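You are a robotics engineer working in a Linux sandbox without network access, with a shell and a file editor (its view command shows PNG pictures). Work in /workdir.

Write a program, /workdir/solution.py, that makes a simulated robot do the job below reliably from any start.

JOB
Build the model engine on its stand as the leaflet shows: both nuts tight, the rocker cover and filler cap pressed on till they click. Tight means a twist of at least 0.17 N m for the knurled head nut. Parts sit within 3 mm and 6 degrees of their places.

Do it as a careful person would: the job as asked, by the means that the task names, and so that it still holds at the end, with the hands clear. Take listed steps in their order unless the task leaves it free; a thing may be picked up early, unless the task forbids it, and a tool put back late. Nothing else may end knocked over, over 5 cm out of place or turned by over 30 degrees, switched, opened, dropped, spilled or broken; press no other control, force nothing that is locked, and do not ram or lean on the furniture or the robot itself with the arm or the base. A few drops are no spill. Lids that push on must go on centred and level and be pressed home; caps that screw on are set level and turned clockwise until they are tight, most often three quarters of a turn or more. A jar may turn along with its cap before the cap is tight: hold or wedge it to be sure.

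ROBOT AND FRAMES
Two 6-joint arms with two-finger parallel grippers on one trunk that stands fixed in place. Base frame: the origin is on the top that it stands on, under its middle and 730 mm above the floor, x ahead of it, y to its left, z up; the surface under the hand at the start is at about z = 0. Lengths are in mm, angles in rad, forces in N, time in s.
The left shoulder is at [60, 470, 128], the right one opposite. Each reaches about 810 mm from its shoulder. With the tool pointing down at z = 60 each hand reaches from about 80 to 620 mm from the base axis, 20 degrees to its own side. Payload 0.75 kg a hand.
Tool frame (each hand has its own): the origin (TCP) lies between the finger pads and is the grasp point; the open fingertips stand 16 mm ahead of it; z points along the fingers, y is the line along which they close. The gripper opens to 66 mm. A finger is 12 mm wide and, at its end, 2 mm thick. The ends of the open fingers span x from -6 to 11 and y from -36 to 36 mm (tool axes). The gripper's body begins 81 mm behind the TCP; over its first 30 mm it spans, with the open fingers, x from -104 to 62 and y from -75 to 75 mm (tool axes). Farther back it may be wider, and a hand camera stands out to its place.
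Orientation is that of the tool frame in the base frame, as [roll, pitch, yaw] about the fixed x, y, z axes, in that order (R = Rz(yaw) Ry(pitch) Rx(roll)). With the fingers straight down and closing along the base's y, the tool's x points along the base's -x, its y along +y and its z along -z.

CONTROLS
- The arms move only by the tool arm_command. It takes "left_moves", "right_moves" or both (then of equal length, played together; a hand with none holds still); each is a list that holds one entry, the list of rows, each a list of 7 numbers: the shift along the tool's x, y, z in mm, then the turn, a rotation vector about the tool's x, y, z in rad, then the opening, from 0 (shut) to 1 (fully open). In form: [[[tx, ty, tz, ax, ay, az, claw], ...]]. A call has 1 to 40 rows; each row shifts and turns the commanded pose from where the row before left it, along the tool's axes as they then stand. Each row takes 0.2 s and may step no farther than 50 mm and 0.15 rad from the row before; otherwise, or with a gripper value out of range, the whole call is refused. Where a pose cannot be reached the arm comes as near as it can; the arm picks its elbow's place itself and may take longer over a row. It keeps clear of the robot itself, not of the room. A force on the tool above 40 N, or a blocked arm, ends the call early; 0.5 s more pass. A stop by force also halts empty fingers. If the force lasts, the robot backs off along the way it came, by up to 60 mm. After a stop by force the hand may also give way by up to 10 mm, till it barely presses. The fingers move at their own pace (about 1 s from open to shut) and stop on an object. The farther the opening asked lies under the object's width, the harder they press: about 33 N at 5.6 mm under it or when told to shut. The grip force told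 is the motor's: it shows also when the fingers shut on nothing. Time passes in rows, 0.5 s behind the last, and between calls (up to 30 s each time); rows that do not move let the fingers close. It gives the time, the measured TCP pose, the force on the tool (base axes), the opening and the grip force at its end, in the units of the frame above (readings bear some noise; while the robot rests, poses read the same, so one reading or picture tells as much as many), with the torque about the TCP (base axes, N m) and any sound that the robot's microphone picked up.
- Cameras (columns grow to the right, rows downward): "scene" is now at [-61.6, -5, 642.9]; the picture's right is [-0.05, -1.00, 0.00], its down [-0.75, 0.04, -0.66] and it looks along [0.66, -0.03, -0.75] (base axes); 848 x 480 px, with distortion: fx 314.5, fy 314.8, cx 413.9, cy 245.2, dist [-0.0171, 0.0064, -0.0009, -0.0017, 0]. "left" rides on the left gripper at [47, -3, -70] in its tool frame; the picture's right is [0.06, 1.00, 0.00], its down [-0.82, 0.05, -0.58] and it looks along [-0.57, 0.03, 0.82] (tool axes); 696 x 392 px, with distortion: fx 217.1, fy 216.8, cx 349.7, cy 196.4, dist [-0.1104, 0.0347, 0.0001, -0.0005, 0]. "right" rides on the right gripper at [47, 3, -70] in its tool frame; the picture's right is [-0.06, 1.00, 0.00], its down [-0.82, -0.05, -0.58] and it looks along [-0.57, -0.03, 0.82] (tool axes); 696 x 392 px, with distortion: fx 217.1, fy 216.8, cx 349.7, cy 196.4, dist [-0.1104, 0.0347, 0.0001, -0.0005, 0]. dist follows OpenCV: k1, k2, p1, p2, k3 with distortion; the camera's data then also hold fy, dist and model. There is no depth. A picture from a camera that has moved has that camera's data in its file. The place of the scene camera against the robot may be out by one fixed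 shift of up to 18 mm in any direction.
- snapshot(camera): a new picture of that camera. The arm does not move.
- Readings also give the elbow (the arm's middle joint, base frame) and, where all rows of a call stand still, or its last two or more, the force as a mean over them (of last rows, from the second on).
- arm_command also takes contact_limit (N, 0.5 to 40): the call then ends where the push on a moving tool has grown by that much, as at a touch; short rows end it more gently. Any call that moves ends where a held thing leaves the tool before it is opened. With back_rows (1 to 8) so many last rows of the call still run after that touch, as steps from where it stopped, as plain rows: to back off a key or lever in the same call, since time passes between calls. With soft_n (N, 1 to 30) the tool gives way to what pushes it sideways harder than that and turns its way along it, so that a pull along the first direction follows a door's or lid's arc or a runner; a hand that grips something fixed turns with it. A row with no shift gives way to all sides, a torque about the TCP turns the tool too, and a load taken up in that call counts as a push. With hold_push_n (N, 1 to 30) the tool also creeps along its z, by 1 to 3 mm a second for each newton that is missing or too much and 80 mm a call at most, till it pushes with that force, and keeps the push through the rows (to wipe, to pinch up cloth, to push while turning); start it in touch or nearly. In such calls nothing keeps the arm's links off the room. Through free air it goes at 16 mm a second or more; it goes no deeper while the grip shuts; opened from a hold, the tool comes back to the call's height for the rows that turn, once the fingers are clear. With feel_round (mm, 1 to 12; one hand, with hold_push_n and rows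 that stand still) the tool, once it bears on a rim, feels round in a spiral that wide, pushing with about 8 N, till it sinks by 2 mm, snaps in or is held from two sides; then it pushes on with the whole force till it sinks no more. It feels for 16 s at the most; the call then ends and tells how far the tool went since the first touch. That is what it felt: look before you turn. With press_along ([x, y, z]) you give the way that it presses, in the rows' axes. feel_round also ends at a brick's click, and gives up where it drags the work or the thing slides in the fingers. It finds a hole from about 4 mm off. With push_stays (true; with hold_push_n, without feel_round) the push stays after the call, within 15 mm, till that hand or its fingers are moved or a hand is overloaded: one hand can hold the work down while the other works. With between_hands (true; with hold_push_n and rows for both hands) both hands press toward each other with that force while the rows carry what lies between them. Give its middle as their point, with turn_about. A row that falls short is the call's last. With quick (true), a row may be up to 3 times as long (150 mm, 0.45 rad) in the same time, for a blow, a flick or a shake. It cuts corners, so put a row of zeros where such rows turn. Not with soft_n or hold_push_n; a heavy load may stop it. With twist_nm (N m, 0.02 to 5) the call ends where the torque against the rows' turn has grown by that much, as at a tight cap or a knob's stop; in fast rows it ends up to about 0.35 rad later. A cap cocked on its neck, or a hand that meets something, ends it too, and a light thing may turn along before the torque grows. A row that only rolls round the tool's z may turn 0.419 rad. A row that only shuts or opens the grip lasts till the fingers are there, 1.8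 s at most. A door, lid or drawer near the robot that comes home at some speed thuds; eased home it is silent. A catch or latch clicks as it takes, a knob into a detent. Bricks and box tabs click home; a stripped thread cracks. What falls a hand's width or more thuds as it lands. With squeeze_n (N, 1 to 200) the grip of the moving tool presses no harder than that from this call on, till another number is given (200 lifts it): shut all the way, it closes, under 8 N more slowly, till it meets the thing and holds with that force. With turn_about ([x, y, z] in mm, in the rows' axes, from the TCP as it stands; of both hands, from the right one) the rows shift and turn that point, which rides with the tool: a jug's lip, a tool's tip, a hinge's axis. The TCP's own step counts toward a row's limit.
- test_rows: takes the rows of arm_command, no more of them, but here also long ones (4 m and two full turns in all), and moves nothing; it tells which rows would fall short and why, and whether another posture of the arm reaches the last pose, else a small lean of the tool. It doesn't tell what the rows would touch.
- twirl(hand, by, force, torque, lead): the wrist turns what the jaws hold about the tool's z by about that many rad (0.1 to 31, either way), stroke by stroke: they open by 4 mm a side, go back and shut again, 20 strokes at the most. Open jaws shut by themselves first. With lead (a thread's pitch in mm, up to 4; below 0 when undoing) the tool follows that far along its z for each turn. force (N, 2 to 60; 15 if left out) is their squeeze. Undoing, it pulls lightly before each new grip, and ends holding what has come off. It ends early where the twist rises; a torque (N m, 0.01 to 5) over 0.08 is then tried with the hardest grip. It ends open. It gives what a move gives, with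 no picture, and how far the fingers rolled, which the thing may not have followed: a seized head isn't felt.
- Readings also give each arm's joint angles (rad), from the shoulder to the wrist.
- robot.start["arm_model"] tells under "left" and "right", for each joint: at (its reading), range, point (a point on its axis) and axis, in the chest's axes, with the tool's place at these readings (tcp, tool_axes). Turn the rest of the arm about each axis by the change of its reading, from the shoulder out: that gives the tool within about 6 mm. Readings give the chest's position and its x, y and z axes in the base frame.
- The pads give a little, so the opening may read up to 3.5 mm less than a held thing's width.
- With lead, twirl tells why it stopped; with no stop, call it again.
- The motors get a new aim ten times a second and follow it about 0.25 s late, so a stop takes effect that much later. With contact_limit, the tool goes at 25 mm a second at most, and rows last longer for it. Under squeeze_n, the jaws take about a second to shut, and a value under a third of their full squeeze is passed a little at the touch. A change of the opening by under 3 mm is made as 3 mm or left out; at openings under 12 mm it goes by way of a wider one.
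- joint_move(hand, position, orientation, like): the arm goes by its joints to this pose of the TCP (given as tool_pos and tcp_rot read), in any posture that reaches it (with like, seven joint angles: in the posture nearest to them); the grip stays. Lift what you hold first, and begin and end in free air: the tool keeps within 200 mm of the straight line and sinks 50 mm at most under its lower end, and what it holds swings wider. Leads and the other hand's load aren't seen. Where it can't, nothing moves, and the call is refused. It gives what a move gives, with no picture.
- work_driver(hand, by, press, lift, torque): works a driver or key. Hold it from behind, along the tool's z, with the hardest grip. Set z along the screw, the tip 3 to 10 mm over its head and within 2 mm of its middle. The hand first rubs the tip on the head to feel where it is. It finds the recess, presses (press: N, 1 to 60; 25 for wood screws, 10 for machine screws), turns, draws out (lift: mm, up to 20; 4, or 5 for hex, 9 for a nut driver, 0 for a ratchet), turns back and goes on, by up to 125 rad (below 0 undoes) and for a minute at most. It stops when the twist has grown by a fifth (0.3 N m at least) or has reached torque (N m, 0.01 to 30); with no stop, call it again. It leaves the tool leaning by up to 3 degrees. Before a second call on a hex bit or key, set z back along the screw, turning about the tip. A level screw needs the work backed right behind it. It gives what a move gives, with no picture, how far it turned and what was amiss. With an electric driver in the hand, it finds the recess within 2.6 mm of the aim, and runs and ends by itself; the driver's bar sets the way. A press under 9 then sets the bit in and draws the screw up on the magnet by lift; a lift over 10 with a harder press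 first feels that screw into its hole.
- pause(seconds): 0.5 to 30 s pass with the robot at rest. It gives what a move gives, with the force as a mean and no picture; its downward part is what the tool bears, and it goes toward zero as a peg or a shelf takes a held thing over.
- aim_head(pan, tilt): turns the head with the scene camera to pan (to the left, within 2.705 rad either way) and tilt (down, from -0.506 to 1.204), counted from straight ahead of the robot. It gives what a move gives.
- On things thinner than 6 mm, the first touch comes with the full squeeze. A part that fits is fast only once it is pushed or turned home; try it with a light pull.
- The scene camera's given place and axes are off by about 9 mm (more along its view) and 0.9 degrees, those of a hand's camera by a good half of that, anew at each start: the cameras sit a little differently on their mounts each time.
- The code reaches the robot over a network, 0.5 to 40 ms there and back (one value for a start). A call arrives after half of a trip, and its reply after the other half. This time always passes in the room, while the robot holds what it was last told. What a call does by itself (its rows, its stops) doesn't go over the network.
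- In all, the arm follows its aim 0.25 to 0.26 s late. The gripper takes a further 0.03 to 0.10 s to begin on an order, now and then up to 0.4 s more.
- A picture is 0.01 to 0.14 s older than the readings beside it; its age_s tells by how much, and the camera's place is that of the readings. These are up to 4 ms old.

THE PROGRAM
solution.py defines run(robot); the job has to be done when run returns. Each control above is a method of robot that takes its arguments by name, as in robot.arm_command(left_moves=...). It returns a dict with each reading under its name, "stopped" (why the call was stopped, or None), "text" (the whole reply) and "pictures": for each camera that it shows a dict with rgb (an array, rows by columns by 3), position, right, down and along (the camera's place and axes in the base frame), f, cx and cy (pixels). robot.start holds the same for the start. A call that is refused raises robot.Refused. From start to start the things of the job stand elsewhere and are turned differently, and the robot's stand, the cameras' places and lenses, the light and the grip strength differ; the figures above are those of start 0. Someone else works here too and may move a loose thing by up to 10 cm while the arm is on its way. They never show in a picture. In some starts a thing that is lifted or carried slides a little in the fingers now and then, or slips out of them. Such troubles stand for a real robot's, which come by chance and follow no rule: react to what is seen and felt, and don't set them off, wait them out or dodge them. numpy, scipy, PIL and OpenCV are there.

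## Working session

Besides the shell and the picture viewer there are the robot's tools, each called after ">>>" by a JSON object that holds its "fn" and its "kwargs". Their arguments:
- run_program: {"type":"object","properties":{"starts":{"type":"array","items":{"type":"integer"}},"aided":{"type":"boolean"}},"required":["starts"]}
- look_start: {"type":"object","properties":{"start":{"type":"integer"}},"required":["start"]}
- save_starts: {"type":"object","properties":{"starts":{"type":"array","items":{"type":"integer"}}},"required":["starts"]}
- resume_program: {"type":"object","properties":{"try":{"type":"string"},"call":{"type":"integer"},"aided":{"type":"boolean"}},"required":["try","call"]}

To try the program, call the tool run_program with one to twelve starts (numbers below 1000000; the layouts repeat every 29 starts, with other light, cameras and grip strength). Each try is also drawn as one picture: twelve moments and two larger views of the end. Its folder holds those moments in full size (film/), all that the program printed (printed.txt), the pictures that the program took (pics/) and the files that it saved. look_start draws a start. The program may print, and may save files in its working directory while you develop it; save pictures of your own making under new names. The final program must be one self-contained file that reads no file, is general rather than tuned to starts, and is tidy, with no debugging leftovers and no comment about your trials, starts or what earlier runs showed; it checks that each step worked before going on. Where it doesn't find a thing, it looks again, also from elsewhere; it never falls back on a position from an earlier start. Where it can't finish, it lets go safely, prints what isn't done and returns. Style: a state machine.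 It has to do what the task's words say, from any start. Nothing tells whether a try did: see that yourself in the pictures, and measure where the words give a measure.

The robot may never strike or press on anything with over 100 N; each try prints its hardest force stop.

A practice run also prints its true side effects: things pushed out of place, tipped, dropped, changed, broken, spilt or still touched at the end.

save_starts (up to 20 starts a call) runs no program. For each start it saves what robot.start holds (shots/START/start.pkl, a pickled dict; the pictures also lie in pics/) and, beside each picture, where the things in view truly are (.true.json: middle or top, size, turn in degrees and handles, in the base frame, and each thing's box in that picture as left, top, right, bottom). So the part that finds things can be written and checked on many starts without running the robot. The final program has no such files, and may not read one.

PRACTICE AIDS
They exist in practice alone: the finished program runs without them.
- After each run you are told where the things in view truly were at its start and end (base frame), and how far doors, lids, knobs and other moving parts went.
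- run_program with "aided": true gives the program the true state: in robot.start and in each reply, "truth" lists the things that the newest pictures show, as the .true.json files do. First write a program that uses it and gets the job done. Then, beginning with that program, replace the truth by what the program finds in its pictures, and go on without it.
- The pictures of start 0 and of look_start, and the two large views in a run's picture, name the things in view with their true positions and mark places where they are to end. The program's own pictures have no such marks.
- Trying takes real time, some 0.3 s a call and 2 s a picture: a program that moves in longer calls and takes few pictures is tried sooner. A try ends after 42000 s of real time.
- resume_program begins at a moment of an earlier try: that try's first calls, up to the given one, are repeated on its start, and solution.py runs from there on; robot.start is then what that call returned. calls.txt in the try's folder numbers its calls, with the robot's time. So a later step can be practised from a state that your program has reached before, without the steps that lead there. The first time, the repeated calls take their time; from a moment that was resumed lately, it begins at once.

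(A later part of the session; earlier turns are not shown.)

>>> {"fn": "run_program", "kwargs": {"starts": [460,461,462,463,464,465,466,467,468,469,470,471], "aided": true}}

```text
start 460: the program ran to its end; ended at 1021 s after 918 calls; force stops 0; side effects: none; picture: runs/065_start460/film.png
truly, at the start (base frame, mm): engine display stand middle [349.0, -21.0, 70.0], turned -91.0 degrees; model engine block middle [470.0, 180.0, 30.0], turned -91.0 degrees; model piston middle [269.0, 207.0, 21.0], turned -42.0 degrees; model piston middle [243.0, 38.0, 21.0], turned -80.0 degrees; model piston middle [235.0, -3.0, 21.0], turned 83.0 degrees; model piston middle [244.0, 80.0, 21.0], turned 17.0 degrees; model head gasket middle [385.0, 182.0, 19.0], turned -91.0 degrees; model cylinder head middle [443.0, -237.0, 28.0], turned -91.0 degrees; model air cleaner middle [301.0, -319.0, 18.0], turned -41.0 degrees; model exhaust stack middle [429.0, -330.0, 39.0], turned -24.0 degrees; model radiator core middle [448.0, 298.0, 54.0], turned -91.0 degrees; model oil filter middle [334.0, 334.0, 26.0], turned -57.0 degrees; knurled head nut middle [299.0, -444.0, 7.0], turned 114.0 degrees; knurled head nut middle [243.0, -346.0, 16.0], turned 168.0 degrees; model rocker cover middle [222.0, -68.0, 21.0], turned 163.0 degrees; model filler cap middle [309.0, -375.0, 16.0], turned -176.0 degrees
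truly, at the end (base frame, mm): engine display stand middle [351.0, -17.0, 70.0], turned -94.0 degrees; model engine block middle [351.0, -24.0, 74.0], turned 86.0 degrees; model head gasket middle [350.0, -24.0, 96.0], turned -94.0 degrees; model cylinder head middle [354.0, -25.0, 116.0], turned -94.0 degrees; model air cleaner middle [395.0, -28.0, 134.0], turned -60.0 degrees; model exhaust stack middle [311.0, -49.0, 143.0], turned 20.0 degrees; model radiator core middle [356.0, 72.0, 70.0], turned -93.0 degrees; model oil filter middle [312.0, 30.0, 42.0], turned -15.0 degrees; knurled head nut middle [347.0, -81.0, 124.0], turned 157.0 degrees; knurled head nut middle [354.0, 31.0, 124.0], turned -174.0 degrees; model rocker cover middle [351.0, -24.0, 129.0], turned 86.0 degrees; model filler cap middle [351.0, -24.0, 141.0], turned -179.0 degrees; silicone tub middle [647.0, 443.0, 50.0], turned -76.0 degrees; yellow resin bottle middle [677.0, -477.0, 63.0], turned -98.0 degrees; teal resin bottle middle [647.0, -572.0, 63.0], turned -118.0 degrees; engine project board middle [349.0, -29.0, 12.0], turned -91.0 degrees
LEFT []

start 461: the program ran to its end; ended at 1130 s after 876 calls; force stops 0; side effects: none; picture: runs/065_start461/film.png
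truly, at the start (base frame, mm): engine display stand middle [362.0, -39.0, 70.0], turned -90.0 degrees; model engine block middle [463.0, 96.0, 30.0], turned 86.0 degrees; model piston middle [303.0, 182.0, 21.0], turned -160.0 degrees; model piston middle [243.0, 259.0, 21.0], turned -155.0 degrees; model piston middle [462.0, 225.0, 21.0], turned 145.0 degrees; model head gasket middle [392.0, 165.0, 19.0], turned -90.0 degrees; model cylinder head middle [461.0, -252.0, 28.0], turned -90.0 degrees; model air cleaner middle [271.0, -227.0, 18.0], turned 59.0 degrees; model exhaust stack middle [437.0, -425.0, 39.0], turned -2.0 degrees; model radiator core middle [452.0, 283.0, 54.0], turned -90.0 degrees; model oil filter middle [210.0, 171.0, 26.0], turned 34.0 degrees; knurled head nut middle [260.0, 116.0, 16.0], turned -149.0 degrees; knurled head nut middle [248.0, 3.0, 16.0], turned -48.0 degrees; model rocker cover middle [216.0, -343.0, 21.0], turned -48.0 degrees; model filler cap middle [373.0, -238.0, 16.0], turned 26.0 degrees; engine project board middle [362.0, -47.0, 12.0], turned -90.0 degrees
truly, at the end (base frame, mm): engine display stand middle [364.0, -39.0, 70.0], turned -89.0 degrees; model engine block middle [365.0, -48.0, 74.0], turned 91.0 degrees; model head gasket middle [364.0, -47.0, 96.0], turned -89.0 degrees; model cylinder head middle [369.0, -47.0, 116.0], turned -89.0 degrees; model air cleaner middle [409.0, -46.0, 134.0], turned 31.0 degrees; model exhaust stack middle [328.0, -75.0, 143.0], turned 44.0 degrees; model radiator core middle [363.0, 50.0, 70.0], turned -89.0 degrees; model oil filter middle [322.0, 4.0, 42.0], turned -73.0 degrees; knurled head nut middle [366.0, -103.0, 124.0], turned -171.0 degrees;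 knurled head nut middle [364.0, 9.0, 124.0], turned -70.0 degrees; model rocker cover middle [365.0, -47.0, 129.0], turned 91.0 degrees; model filler cap middle [365.0, -47.0, 141.0], turned 42.0 degrees; silicone tub middle [647.0, 443.0, 50.0], turned -76.0 degrees; yellow resin bottle middle [677.0, -477.0, 63.0], turned -98.0 degrees; teal resin bottle middle [647.0, -572.0, 63.0], turned -118.0 degrees; engine project board middle [362.0, -47.0, 12.0], turned -90.0 degrees
LEFT []

start 462: the program ran to its end; ended at 1099 s after 966 calls; force stops 0; side effects: none; picture: runs/065_start462/film.png
truly, at the start (base frame, mm): engine display stand middle [352.0, -41.0, 70.0], turned -91.0 degrees; model engine block middle [469.0, 162.0, 30.0], turned -91.0 degrees; model piston middle [262.0, 198.0, 21.0], turned 138.0 degrees; model piston middle [202.0, 81.0, 21.0], turned 127.0 degrees; model piston middle [239.0, 138.0, 21.0], turned 31.0 degrees; model piston middle [271.0, 321.0, 21.0], turned -174.0 degrees; model head gasket middle [384.0, 162.0, 19.0], turned -91.0 degrees; model cylinder head middle [449.0, -255.0, 28.0], turned -91.0 degrees; model air cleaner middle [248.0, -34.0, 18.0], turned 9.0 degrees; model exhaust stack middle [498.0, -386.0, 39.0], turned -120.0 degrees; model radiator core middle [445.0, 280.0, 54.0], turned -91.0 degrees; model oil filter middle [258.0, 63.0, 26.0], turned -97.0 degrees; knurled head nut middle [230.0, -391.0, 16.0], turned 25.0 degrees; knurled head nut middle [394.0, -428.0, 16.0], turned -147.0 degrees; model rocker cover middle [205.0, -311.0, 21.0], turned -135.0 degrees; model filler cap middle [230.0, 18.0, 16.0], turned -104.0 degrees
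truly, at the end (base frame, mm): engine display stand middle [350.0, -40.0, 70.0], turned -90.0 degrees; model engine block middle [350.0, -48.0, 74.0], turned 90.0 degrees; model head gasket middle [349.0, -48.0, 96.0], turned -90.0 degrees; model cylinder head middle [353.0, -48.0, 116.0], turned -90.0 degrees; model air cleaner middle [394.0, -48.0, 134.0], turned 47.0 degrees; model exhaust stack middle [311.0, -75.0, 143.0], turned -150.0 degrees; model radiator core middle [351.0, 48.0, 70.0], turned -90.0 degrees; model oil filter middle [309.0, 4.0, 42.0], turned -143.0 degrees; knurled head nut middle [350.0, 8.0, 124.0], turned 112.0 degrees; knurled head nut middle [350.0, -104.0, 124.0], turned -125.0 degrees; model rocker cover middle [349.0, -48.0, 129.0], turned -90.0 degrees; model filler cap middle [349.0, -48.0, 141.0], turned -179.0 degrees; silicone tub middle [647.0, 443.0, 50.0], turned -76.0 degrees; engine project board middle [352.0, -49.0, 12.0], turned -91.0 degrees; yellow resin bottle middle [677.0, -477.0, 63.0], turned -98.0 degrees; teal resin bottle middle [647.0, -572.0, 63.0], turned -118.0 degrees
LEFT []

start 463: the program ran to its end; ended at 1020 s after 821 calls; force stops 0; side effects: none; picture: runs/065_start463/film.png
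truly, at the start (base frame, mm): engine display stand middle [266.0, -49.0, 70.0], turned 56.0 degrees; model engine block middle [462.0, 157.0, 30.0], turned -89.0 degrees; model piston middle [281.0, 311.0, 21.0], turned -34.0 degrees; model piston middle [379.0, 349.0, 12.0], turned 155.0 degrees; model piston middle [229.0, 344.0, 10.0], turned -171.0 degrees; model piston middle [267.0, 137.0, 21.0], turned 104.0 degrees; model head gasket middle [377.0, 155.0, 19.0], turned -89.0 degrees; model cylinder head middle [456.0, -260.0, 28.0], turned -89.0 degrees; model air cleaner middle [488.0, -399.0, 18.0], turned 178.0 degrees; model exhaust stack middle [300.0, -286.0, 39.0], turned 177.0 degrees; model radiator core middle [434.0, 275.0, 54.0], turned -89.0 degrees; model oil filter middle [234.0, 182.0, 26.0], turned 9.0 degrees; knurled head nut middle [301.0, -406.0, 16.0], turned 41.0 degrees; knurled head nut middle [352.0, -361.0, 16.0], turned -129.0 degrees; model rocker cover middle [355.0, -238.0, 21.0], turned -89.0 degrees; model filler cap middle [394.0, -429.0, 16.0], turned -24.0 degrees
truly, at the end (base frame, mm): engine display stand middle [272.0, -52.0, 70.0], turned 52.0 degrees; model engine block middle [278.0, -45.0, 74.0], turned 52.0 degrees; model piston middle [285.0, -35.0, 75.0], turned -70.0 degrees; model piston middle [270.0, -55.0, 75.0], turned 88.0 degrees; model piston middle [255.0, -75.0, 83.0], turned 36.0 degrees; model piston middle [300.0, -16.0, 82.0], turned 67.0 degrees; model head gasket middle [277.0, -46.0, 96.0], turned -127.0 degrees; model cylinder head middle [274.0, -43.0, 116.0], turned 53.0 degrees; model air cleaner middle [243.0, -18.0, 134.0], turned -74.0 degrees; model exhaust stack middle [324.0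, -46.0, 143.0], turned -147.0 degrees; model radiator core middle [218.0, -122.0, 70.0], turned -128.0 degrees; model oil filter middle [278.0, -112.0, 42.0], turned 75.0 degrees; knurled head nut middle [242.0, -90.0, 124.0], turned 86.0 degrees; knurled head nut middle [311.0, -1.0, 124.0], turned -84.0 degrees; model rocker cover middle [277.0, -45.0, 129.0], turned -128.0 degrees; model filler cap middle [277.0, -45.0, 141.0], turned 29.0 degrees
LEFT []

start 464: the program ran to its end; ended at 1079 s after 1033 calls; force stops 0; side effects: none; picture: runs/065_start464/film.png
truly, at the start (base frame, mm): engine display stand middle [251.0, -35.0, 70.0], turned 23.0 degrees; model engine block middle [455.0, 153.0, 30.0], turned -90.0 degrees; model piston middle [228.0, 156.0, 21.0], turned -90.0 degrees; model piston middle [249.0, 97.0, 21.0], turned 94.0 degrees; model piston middle [537.0, 340.0, 12.0], turned -63.0 degrees; model piston middle [295.0, 154.0, 21.0], turned 113.0 degrees; model head gasket middle [370.0, 153.0, 19.0], turned -90.0 degrees; model cylinder head middle [439.0, -264.0, 28.0], turned -90.0 degrees; model air cleaner middle [488.0, -399.0, 18.0], turned -121.0 degrees; model exhaust stack middle [334.0, -250.0, 39.0], turned -57.0 degrees; model radiator core middle [430.0, 271.0, 54.0], turned -90.0 degrees; model oil filter middle [199.0, 209.0, 26.0], turned 88.0 degrees; knurled head nut middle [214.0, -359.0, 16.0], turned 41.0 degrees; knurled head nut middle [317.0, -192.0, 16.0], turned -154.0 degrees; model rocker cover middle [300.0, -396.0, 21.0], turned 31.0 degrees; model filler cap middle [253.0, -299.0, 16.0], turned 89.0 degrees
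truly, at the end (base frame, mm): engine display stand middle [263.0, -47.0, 70.0], turned 15.0 degrees; model engine block middle [271.0, -46.0, 74.0], turned 15.0 degrees; model piston middle [307.0, -36.0, 82.0], turned -14.0 degrees; model piston middle [283.0, -43.0, 75.0], turned 64.0 degrees; model piston middle [234.0, -55.0, 82.0], turned -93.0 degrees; model piston middle [259.0, -49.0, 75.0], turned 159.0 degrees; model head gasket middle [270.0, -46.0, 96.0], turned -165.0 degrees; model cylinder head middle [269.0, -42.0, 116.0], turned 15.0 degrees; model air cleaner middle [259.0, -4.0, 134.0], turned -91.0 degrees; model exhaust stack middle [307.0, -75.0, 143.0], turned -26.0 degrees; model radiator core middle [177.0, -70.0, 70.0], turned 15.0 degrees; model oil filter middle [231.0, -99.0, 42.0], turned 135.0 degrees; knurled head nut middle [216.0, -60.0, 124.0], turned 66.0 degrees; knurled head nut middle [325.0, -31.0, 124.0], turned -178.0 degrees; model rocker cover middle [270.0, -46.0, 129.0], turned 15.0 degrees; model filler cap middle [270.0, -46.0, 141.0], turned 120.0 degrees
LEFT []

start 465: the program ran to its end; ended at 1119 s after 978 calls; force stops 0; side effects: none; picture: runs/065_start465/film.png
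truly, at the start (base frame, mm): engine display stand middle [362.0, -39.0, 70.0], turned -90.0 degrees; model engine block middle [477.0, 165.0, 30.0], turned -90.0 degrees; model piston middle [538.0, 208.0, 12.0], turned 149.0 degrees; model piston middle [246.0, 354.0, 10.0], turned 3.0 degrees; model piston middle [462.0, 353.0, 10.0], turned 179.0 degrees; model piston middle [206.0, 103.0, 21.0], turned -42.0 degrees; model head gasket middle [392.0, 165.0, 19.0], turned -90.0 degrees; model cylinder head middle [461.0, -252.0, 28.0], turned -90.0 degrees; model air cleaner middle [353.0, -255.0, 18.0], turned 146.0 degrees; model exhaust stack middle [335.0, -387.0, 39.0], turned -18.0 degrees; model radiator core middle [452.0, 283.0, 54.0], turned -90.0 degrees; model oil filter middle [288.0, 197.0, 26.0], turned 82.0 degrees; knurled head nut middle [242.0, -359.0, 16.0], turned 175.0 degrees; knurled head nut middle [380.0, -359.0, 16.0], turned -161.0 degrees; model rocker cover middle [234.0, -62.0, 21.0], turned -122.0 degrees; model filler cap middle [500.0, -445.0, 7.0], turned -148.0 degrees
truly, at the end (base frame, mm): engine display stand middle [367.0, -36.0, 70.0], turned -86.0 degrees; model engine block middle [369.0, -43.0, 74.0], turned 94.0 degrees; model head gasket middle [368.0, -43.0, 96.0], turned -86.0 degrees; model cylinder head middle [372.0, -43.0, 116.0], turned -86.0 degrees; model air cleaner middle [412.0, -40.0, 134.0], turned 135.0 degrees; model exhaust stack middle [332.0, -73.0, 143.0], turned 34.0 degrees; model radiator core middle [361.0, 53.0, 70.0], turned -86.0 degrees; model oil filter middle [323.0, 5.0, 42.0], turned -49.0 degrees; knurled head nut middle [364.0, 12.0, 124.0], turned -172.0 degrees; knurled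 head nut middle [372.0, -99.0, 124.0], turned -117.0 degrees; model rocker cover middle [368.0, -43.0, 129.0], turned -86.0 degrees; model filler cap middle [368.0, -43.0, 141.0], turned 170.0 degrees; silicone tub middle [647.0, 443.0, 50.0], turned -76.0 degrees; yellow resin bottle middle [677.0, -477.0, 63.0], turned -98.0 degrees; engine project board middle [362.0, -47.0, 12.0], turned -90.0 degrees; teal resin bottle middle [647.0, -572.0, 63.0], turned -118.0 degrees
LEFT []

start 466: the program ran to its end; ended at 1226 s after 1258 calls; force stops 0; side effects: none; picture: runs/065_start466/film.png
truly, at the start (base frame, mm): engine display stand middle [261.0, -163.0, 69.0], turned -6.0 degrees; model engine block middle [477.0, 165.0, 30.0], turned -90.0 degrees; model piston middle [207.0, 18.0, 21.0], turned 165.0 degrees; model piston middle [232.0, -45.0, 21.0], turned -72.0 degrees; model piston middle [223.0, 285.0, 21.0], turned -176.0 degrees; model piston middle [271.0, 306.0, 21.0], turned 178.0 degrees; model head gasket middle [392.0, 165.0, 19.0], turned -90.0 degrees; model cylinder head middle [461.0, -252.0, 28.0], turned -90.0 degrees; model air cleaner middle [295.0, -361.0, 18.0], turned 63.0 degrees; model exhaust stack middle [387.0, -274.0, 39.0], turned 19.0 degrees; model radiator core middle [452.0, 283.0, 54.0], turned -90.0 degrees; model oil filter middle [264.0, 108.0, 26.0], turned 72.0 degrees; knurled head nut middle [396.0, -458.0, 7.0], turned -106.0 degrees; knurled head nut middle [336.0, -281.0, 16.0], turned 149.0 degrees; model rocker cover middle [210.0, -301.0, 21.0], turned -17.0 degrees; model filler cap middle [470.0, -378.0, 16.0], turned 121.0 degrees
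truly, at the end (base frame, mm): engine display stand middle [244.0, -108.0, 69.0], turned -25.0 degrees; model engine block middle [250.0, -112.0, 73.0], turned -26.0 degrees; model head gasket middle [250.0, -111.0, 95.0], turned 155.0 degrees; model cylinder head middle [251.0, -108.0, 115.0], turned -25.0 degrees; model air cleaner middle [267.0, -72.0, 133.0], turned 110.0 degrees; model exhaust stack middle [258.0, -158.0, 142.0], turned 70.0 degrees; model radiator core middle [163.0, -70.0, 67.0], turned -25.0 degrees; model oil filter middle [187.0, -127.0, 40.0], turned 94.0 degrees; knurled head nut middle [300.0, -135.0, 124.0], turned -162.0 degrees; knurled head nut middle [199.0, -88.0, 122.0], turned -154.0 degrees; model rocker cover middle [249.0, -112.0, 128.0], turned 155.0 degrees; model filler cap middle [249.0, -112.0, 140.0], turned -175.0 degrees; silicone tub middle [647.0, 443.0, 50.0], turned -76.0 degrees; yellow resin bottle middle [677.0, -477.0, 63.0], turned -98.0 degrees; teal resin bottle middle [647.0, -572.0, 63.0], turned -118.0 degrees; engine project board middle [362.0, -46.0, 12.0], turned -90.0 degrees
LEFT []

start 467: the program ran to its end; ended at 1157 s after 902 calls; force stops 0; side effects: none; picture: runs/065_start467/film.png
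truly, at the start (base frame, mm): engine display stand middle [369.0, 9.0, 70.0], turned -172.0 degrees; model engine block middle [469.0, 160.0, 30.0], turned -90.0 degrees; model piston middle [245.0, 139.0, 21.0], turned 84.0 degrees; model piston middle [267.0, 264.0, 21.0], turned 144.0 degrees; model piston middle [509.0, 283.0, 21.0], turned -93.0 degrees; model piston middle [424.0, 352.0, 12.0], turned 82.0 degrees; model head gasket middle [384.0, 160.0, 19.0], turned -90.0 degrees; model cylinder head middle [454.0, -257.0, 28.0], turned -90.0 degrees; model air cleaner middle [271.0, -395.0, 18.0], turned -105.0 degrees; model exhaust stack middle [257.0, -315.0, 39.0], turned 117.0 degrees; model radiator core middle [444.0, 278.0, 54.0], turned -90.0 degrees; model oil filter middle [379.0, 352.0, 17.0], turned 121.0 degrees; knurled head nut middle [432.0, -418.0, 16.0], turned 9.0 degrees; knurled head nut middle [374.0, -169.0, 16.0], turned -173.0 degrees; model rocker cover middle [201.0, -320.0, 21.0], turned 103.0 degrees; model filler cap middle [211.0, -40.0, 16.0], turned -85.0 degrees
truly, at the end (base frame, mm): engine display stand middle [354.0, -37.0, 70.0], turned 170.0 degrees; model engine block middle [346.0, -36.0, 74.0], turned 170.0 degrees; model piston middle [309.0, -29.0, 83.0], turned 135.0 degrees; model piston middle [334.0, -34.0, 75.0], turned 159.0 degrees; model piston middle [383.0, -42.0, 82.0], turned -103.0 degrees; model piston middle [359.0, -38.0, 75.0], turned 29.0 degrees; model head gasket middle [345.0, -36.0, 96.0], turned -9.0 degrees; model cylinder head middle [346.0, -39.0, 116.0], turned 170.0 degrees; model air cleaner middle [339.0, -78.0, 134.0], turned -40.0 degrees; model exhaust stack middle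 [326.0, 7.0, 143.0], turned 155.0 degrees; model radiator core middle [442.0, -52.0, 70.0], turned -9.0 degrees; model oil filter middle [404.0, -3.0, 42.0], turned 34.0 degrees; knurled head nut middle [290.0, -27.0, 124.0], turned 64.0 degrees; knurled head nut middle [401.0, -45.0, 124.0], turned 168.0 degrees; model rocker cover middle [346.0, -36.0, 129.0], turned -10.0 degrees; model filler cap middle [346.0, -36.0, 141.0], turned 160.0 degrees
LEFT []

start 468: the program ran to its end; ended at 1140 s after 1008 calls; force stops 0; side effects: none; picture: runs/065_start468/film.png
truly, at the start (base frame, mm): engine display stand middle [352.0, -37.0, 70.0], turned -89.0 degrees; model engine block middle [462.0, 103.0, 30.0], turned -102.0 degrees; model piston middle [540.0, 292.0, 12.0], turned -35.0 degrees; model piston middle [202.0, -86.0, 21.0], turned 20.0 degrees; model piston middle [259.0, 329.0, 21.0], turned -45.0 degrees; model piston middle [505.0, 253.0, 21.0], turned 89.0 degrees; model head gasket middle [380.0, 168.0, 19.0], turned -89.0 degrees; model cylinder head middle [453.0, -249.0, 28.0], turned -89.0 degrees; model air cleaner middle [425.0, -430.0, 16.0], turned 118.0 degrees; model exhaust stack middle [296.0, -247.0, 39.0], turned -60.0 degrees; model radiator core middle [439.0, 286.0, 54.0], turned -89.0 degrees; model oil filter middle [206.0, 268.0, 26.0], turned 94.0 degrees; knurled head nut middle [225.0, 2.0, 16.0], turned 129.0 degrees; knurled head nut middle [204.0, 80.0, 16.0], turned -25.0 degrees; model rocker cover middle [204.0, -304.0, 21.0], turned 104.0 degrees; model filler cap middle [358.0, -245.0, 16.0], turned -55.0 degrees
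truly, at the end (base frame, mm): engine display stand middle [350.0, -34.0, 70.0], turned -89.0 degrees; model engine block middle [350.0, -42.0, 74.0], turned -89.0 degrees; model head gasket middle [350.0, -42.0, 96.0], turned -89.0 degrees; model cylinder head middle [354.0, -42.0, 116.0], turned -89.0 degrees; model air cleaner middle [394.0, -41.0, 134.0], turned -156.0 degrees; model exhaust stack middle [313.0, -70.0, 143.0], turned -31.0 degrees; model radiator core middle [348.0, 54.0, 70.0], turned -89.0 degrees; model oil filter middle [307.0, 9.0, 42.0], turned -10.0 degrees; knurled head nut middle [351.0, -98.0, 124.0], turned 46.0 degrees; knurled head nut middle [349.0, 13.0, 124.0], turned -18.0 degrees; model rocker cover middle [350.0, -42.0, 129.0], turned 91.0 degrees; model filler cap middle [350.0, -42.0, 141.0], turned -22.0 degrees; silicone tub middle [647.0, 443.0, 50.0], turned -76.0 degrees; yellow resin bottle middle [677.0, -477.0, 63.0], turned -98.0 degrees; teal resin bottle middle [647.0, -572.0, 63.0], turned -118.0 degrees; engine project board middle [352.0, -44.0, 12.0], turned -89.0 degrees
LEFT []

start 469: the program ran to its end; ended at 1073 s after 970 calls; force stops 0; side effects: piston is still touched; picture: runs/065_start469/film.png
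truly, at the start (base frame, mm): engine display stand middle [259.0, -91.0, 69.0], turned -170.0 degrees; model engine block middle [433.0, -74.0, 30.0], turned 77.0 degrees; model piston middle [517.0, 294.0, 21.0], turned -101.0 degrees; model piston middle [374.0, 61.0, 21.0], turned -173.0 degrees; model piston middle [235.0, 20.0, 21.0], turned -78.0 degrees; model piston middle [243.0, 217.0, 21.0], turned 91.0 degrees; model head gasket middle [392.0, 165.0, 19.0], turned -90.0 degrees; model cylinder head middle [461.0, -252.0, 28.0], turned -90.0 degrees; model air cleaner middle [265.0, -386.0, 18.0], turned -114.0 degrees; model exhaust stack middle [382.0, -416.0, 39.0], turned -176.0 degrees; model radiator core middle [452.0, 283.0, 54.0], turned -90.0 degrees; model oil filter middle [302.0, 279.0, 26.0], turned 116.0 degrees; knurled head nut middle [247.0, 140.0, 16.0], turned -87.0 degrees; knurled head nut middle [517.0, -371.0, 16.0], turned 173.0 degrees; model rocker cover middle [269.0, -221.0, 21.0], turned 137.0 degrees; model filler cap middle [223.0, -332.0, 16.0], turned 22.0 degrees
truly, at the end (base frame, mm): engine display stand middle [250.0, -75.0, 68.0], turned 178.0 degrees; model engine block middle [242.0, -75.0, 73.0], turned -2.0 degrees; model piston middle [517.0, 294.0, 21.0], turned -101.0 degrees; model piston middle [394.0, 68.0, 19.0], turned 110.0 degrees; model piston middle [216.0, 21.0, 19.0], turned -93.0 degrees; model piston middle [280.0, -77.0, 119.0], turned 119.0 degrees; model head gasket middle [392.0, 165.0, 19.0], turned -90.0 degrees; model cylinder head middle [461.0, -252.0, 28.0], turned -90.0 degrees; model air cleaner middle [266.0, -386.0, 18.0], turned -114.0 degrees; model exhaust stack middle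 [383.0, -416.0, 39.0], turned -176.0 degrees; model radiator core middle [339.0, -78.0, 70.0], turned -2.0 degrees; model oil filter middle [296.0, -35.0, 41.0], turned 92.0 degrees; knurled head nut middle [247.0, 140.0, 16.0], turned -87.0 degrees; knurled head nut middle [518.0, -371.0, 16.0], turned 173.0 degrees; model rocker cover middle [269.0, -221.0, 21.0], turned 137.0 degrees; model filler cap middle [224.0, -332.0, 16.0], turned 22.0 degrees
LEFT ['piston', 'piston', 'piston', 'piston', 'gasket', 'head', 'nut', 'nut', 'rocker cover', 'filler cap', 'exhaust stack', 'air cleaner'] the piston would not go onto its seat

start 470: the program ran to its end; ended at 1154 s after 1061 calls; force stops 0; side effects: none; picture: runs/065_start470/film.png
truly, at the start (base frame, mm): engine display stand middle [334.0, -77.0, 70.0], turned -161.0 degrees; model engine block middle [477.0, 165.0, 30.0], turned -90.0 degrees; model piston middle [299.0, 362.0, 10.0], turned -180.0 degrees; model piston middle [552.0, 320.0, 10.0], turned -92.0 degrees; model piston middle [226.0, 147.0, 21.0], turned 66.0 degrees; model piston middle [321.0, 77.0, 21.0], turned -141.0 degrees; model head gasket middle [392.0, 165.0, 19.0], turned -90.0 degrees; model cylinder head middle [461.0, -252.0, 28.0], turned -90.0 degrees; model air cleaner middle [353.0, -308.0, 18.0], turned 86.0 degrees; model exhaust stack middle [222.0, -313.0, 39.0], turned 44.0 degrees; model radiator core middle [452.0, 283.0, 54.0], turned -90.0 degrees; model oil filter middle [228.0, 214.0, 26.0], turned 6.0 degrees; knurled head nut middle [270.0, -232.0, 16.0], turned 149.0 degrees; knurled head nut middle [418.0, -409.0, 16.0], turned -89.0 degrees; model rocker cover middle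 [308.0, -404.0, 21.0], turned -69.0 degrees; model filler cap middle [252.0, -396.0, 16.0], turned 131.0 degrees
truly, at the end (base frame, mm): engine display stand middle [316.0, -58.0, 70.0], turned 178.0 degrees; model engine block middle [307.0, -58.0, 74.0], turned -3.0 degrees; model piston middle [295.0, -58.0, 75.0], turned -49.0 degrees; model piston middle [270.0, -57.0, 82.0], turned 87.0 degrees; model piston middle [345.0, -60.0, 82.0], turned 107.0 degrees; model piston middle [320.0, -59.0, 76.0], turned -141.0 degrees; model head gasket middle [308.0, -58.0, 96.0], turned 177.0 degrees; model cylinder head middle [308.0, -61.0, 116.0], turned 177.0 degrees; model air cleaner middle [307.0, -101.0, 134.0], turned 158.0 degrees; model exhaust stack middle [282.0, -18.0, 143.0], turned 72.0 degrees; model radiator core middle [405.0, -62.0, 70.0], turned -3.0 degrees; model oil filter middle [362.0, -18.0, 42.0], turned -8.0 degrees; knurled head nut middle [364.0, -60.0, 124.0], turned 154.0 degrees; knurled head nut middle [252.0, -55.0, 124.0], turned 2.0 degrees; model rocker cover middle [309.0, -57.0, 129.0], turned -2.0 degrees; model filler cap middle [309.0, -57.0, 141.0], turned -171.0 degrees
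LEFT [] stopped in row 6 (left hand): the held thing left the tool; the commanded pose is now the measured one

start 471: the program ran to its end; ended at 1194 s after 1072 calls; force stops 0; side effects: none; picture: runs/065_start471/film.png
truly, at the start (base frame, mm): engine display stand middle [376.0, -32.0, 70.0], turned -179.0 degrees; model engine block middle [471.0, 182.0, 30.0], turned 83.0 degrees; model piston middle [269.0, 78.0, 21.0], turned -140.0 degrees; model piston middle [229.0, 267.0, 21.0], turned 64.0 degrees; model piston middle [272.0, 287.0, 21.0], turned 75.0 degrees; model piston middle [510.0, 310.0, 21.0], turned 89.0 degrees; model head gasket middle [392.0, 165.0, 19.0], turned -90.0 degrees; model cylinder head middle [461.0, -252.0, 28.0], turned -90.0 degrees; model air cleaner middle [333.0, -349.0, 18.0], turned 169.0 degrees; model exhaust stack middle [269.0, -127.0, 39.0], turned 104.0 degrees; model radiator core middle [452.0, 283.0, 54.0], turned -90.0 degrees; model oil filter middle [176.0, 103.0, 10.0], turned -90.0 degrees; knurled head nut middle [299.0, -288.0, 16.0], turned -50.0 degrees; knurled head nut middle [304.0, -403.0, 16.0], turned -83.0 degrees; model rocker cover middle [360.0, -227.0, 21.0], turned -90.0 degrees; model filler cap middle [231.0, -71.0, 16.0], turned 108.0 degrees
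truly, at the end (base frame, mm): engine display stand middle [351.0, -52.0, 70.0], turned 162.0 degrees; model engine block middle [344.0, -50.0, 74.0], turned -18.0 degrees; model piston middle [332.0, -46.0, 75.0], turned 164.0 degrees; model piston middle [308.0, -38.0, 82.0], turned 89.0 degrees; model piston middle [356.0, -54.0, 75.0], turned 41.0 degrees; model piston middle [380.0, -62.0, 82.0], turned 71.0 degrees; model head gasket middle [343.0, -50.0, 96.0], turned -18.0 degrees; model cylinder head middle [342.0, -53.0, 116.0], turned 162.0 degrees; model air cleaner middle [329.0, -91.0, 134.0], turned -133.0 degrees; model exhaust stack middle [328.0, -4.0, 143.0], turned 117.0 degrees; model radiator core middle [435.0, -79.0, 70.0], turned -18.0 degrees; model oil filter middle [406.0, -26.0, 42.0], turned -63.0 degrees; knurled head nut middle [397.0, -67.0, 124.0], turned -45.0 degrees; knurled head nut middle [290.0, -32.0, 124.0], turned 86.0 degrees; model rocker cover middle [343.0, -50.0, 129.0], turned 162.0 degrees; model filler cap middle [343.0, -50.0, 141.0], turned 131.0 degrees
LEFT [] the arm fell short
```

```bash
cd /workdir && dev/brief.sh 065_start469 | cut -c1-700; ls runs/065_start469; grep -n "Setback" runs/065_start4*/log.txt | cut -c1-200
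```

```text
++++++ SEARCH[27,t59]i+i+i+ii+i+i+i+ii+i+i+iiiiiiiiiii+
[115] adiator r3.4 [11,11]  DRAG[125,t270]
[129] adiator l3.0 [40,41] aaaaa end 1.0 [0.9 -0.1] 0.5 |0.78
[165]  filter l1.8 [10,10] aaaa end 0.9 [0.1 -0.5] 0.1 |0.68
[218] block r1.8 [10,11]  STOP[236] the held thing left t !!stopped in row 11 (right hand): the held thing left the tool; RECOVER[236,t386] SEARCH[241,t395]+
[256] block l3.0 [30,31] aaaa t11.4/0.1 RIM1.0 aaa t12.1/0.2 RIM1.6 aa t5.5/0.1 t1.6/0.0 t-1.1/0.2 t-2.9/0.3 t-6.6/0.1 end 1.0 [-0.4 -0.5] 0.8 |0.48 |0.54 |0.52iiiii
[428] piston r0.8 [0,1]  SEARCH[432,t581]iiiii+
[470] piston l1.9 [20,21] aaa RIM1.4 a RIM0.7 aa RIM0.3 aaa RIM-0.1 aaa RIM-0.1 aa RIM0.1 aaaa RIM-0.2  !!the piston would not go onto its seat RECOVER[577,t736] SET_DOWN[579,t739]
[602] piston l1.9 [20,21] aaa RIM0.2 aaaa RIM0.1 aa RIM-0.1 aa RIM0.3 a RIM-0.1 aaa RIM-0.1 aaaaa RIM-0.1  !!the piston would not go onto its seat RECOVER[712,t852] SET_DOWN[714,t854]
[735] piston l1.9 [20,21] aaa RIM0.4 aaa RIM-0.1 a RIM-0.3 aaaaa RIM0.0 a RIM-0.1 a RIM-0.1 aaaaaa RIM-0.0  !!the piston would not go onto its seat RECOVER[844,t964] SET_DOWN[846,t967]
[867] piston l1.9 [20,21] aaaa RIM0.2 a RIM-0.3 aaa RIM-0.0 aa RIM-0.1 aa RIM0.1 aaa RIM-0.1 aaa RIM-0.2  !!the piston would not go onto its seat RECOVER[970,t1073]
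STOPPED BY TEST
Given up (the piston would not go onto its seat). Not done: piston, piston, piston, piston, gasket, head, nut, nut, rocker cover, filler cap, exhaust stack, air cleaner
END 970 1073.3 1654 91
calls.txt
ck
film
film.png
log.txt
pics
printed.txt
rec.pkl
solution.py
runs/065_start469/log.txt:216:Setback: stopped in row 11 (right hand): the held thing left the tool; the commanded pose is now the measured one
runs/065_start469/log.txt:472:Setback: the piston would not go onto its seat
runs/065_start469/log.txt:586:Setback: the piston would not go onto its seat
runs/065_start469/log.txt:698:Setback: the piston would not go onto its seat
runs/065_start469/log.txt:806:Setback: the piston would not go onto its seat
runs/065_start470/log.txt:384:Setback: stopped in row 6 (left hand): the held thing left the tool; the commanded pose is now the measured one
runs/065_start471/log.txt:85:Setback: stopped in row 5 (left hand): the held thing left the tool; the commanded pose is now the measured one
runs/065_start471/log.txt:133:Setback: the arm fell short
```

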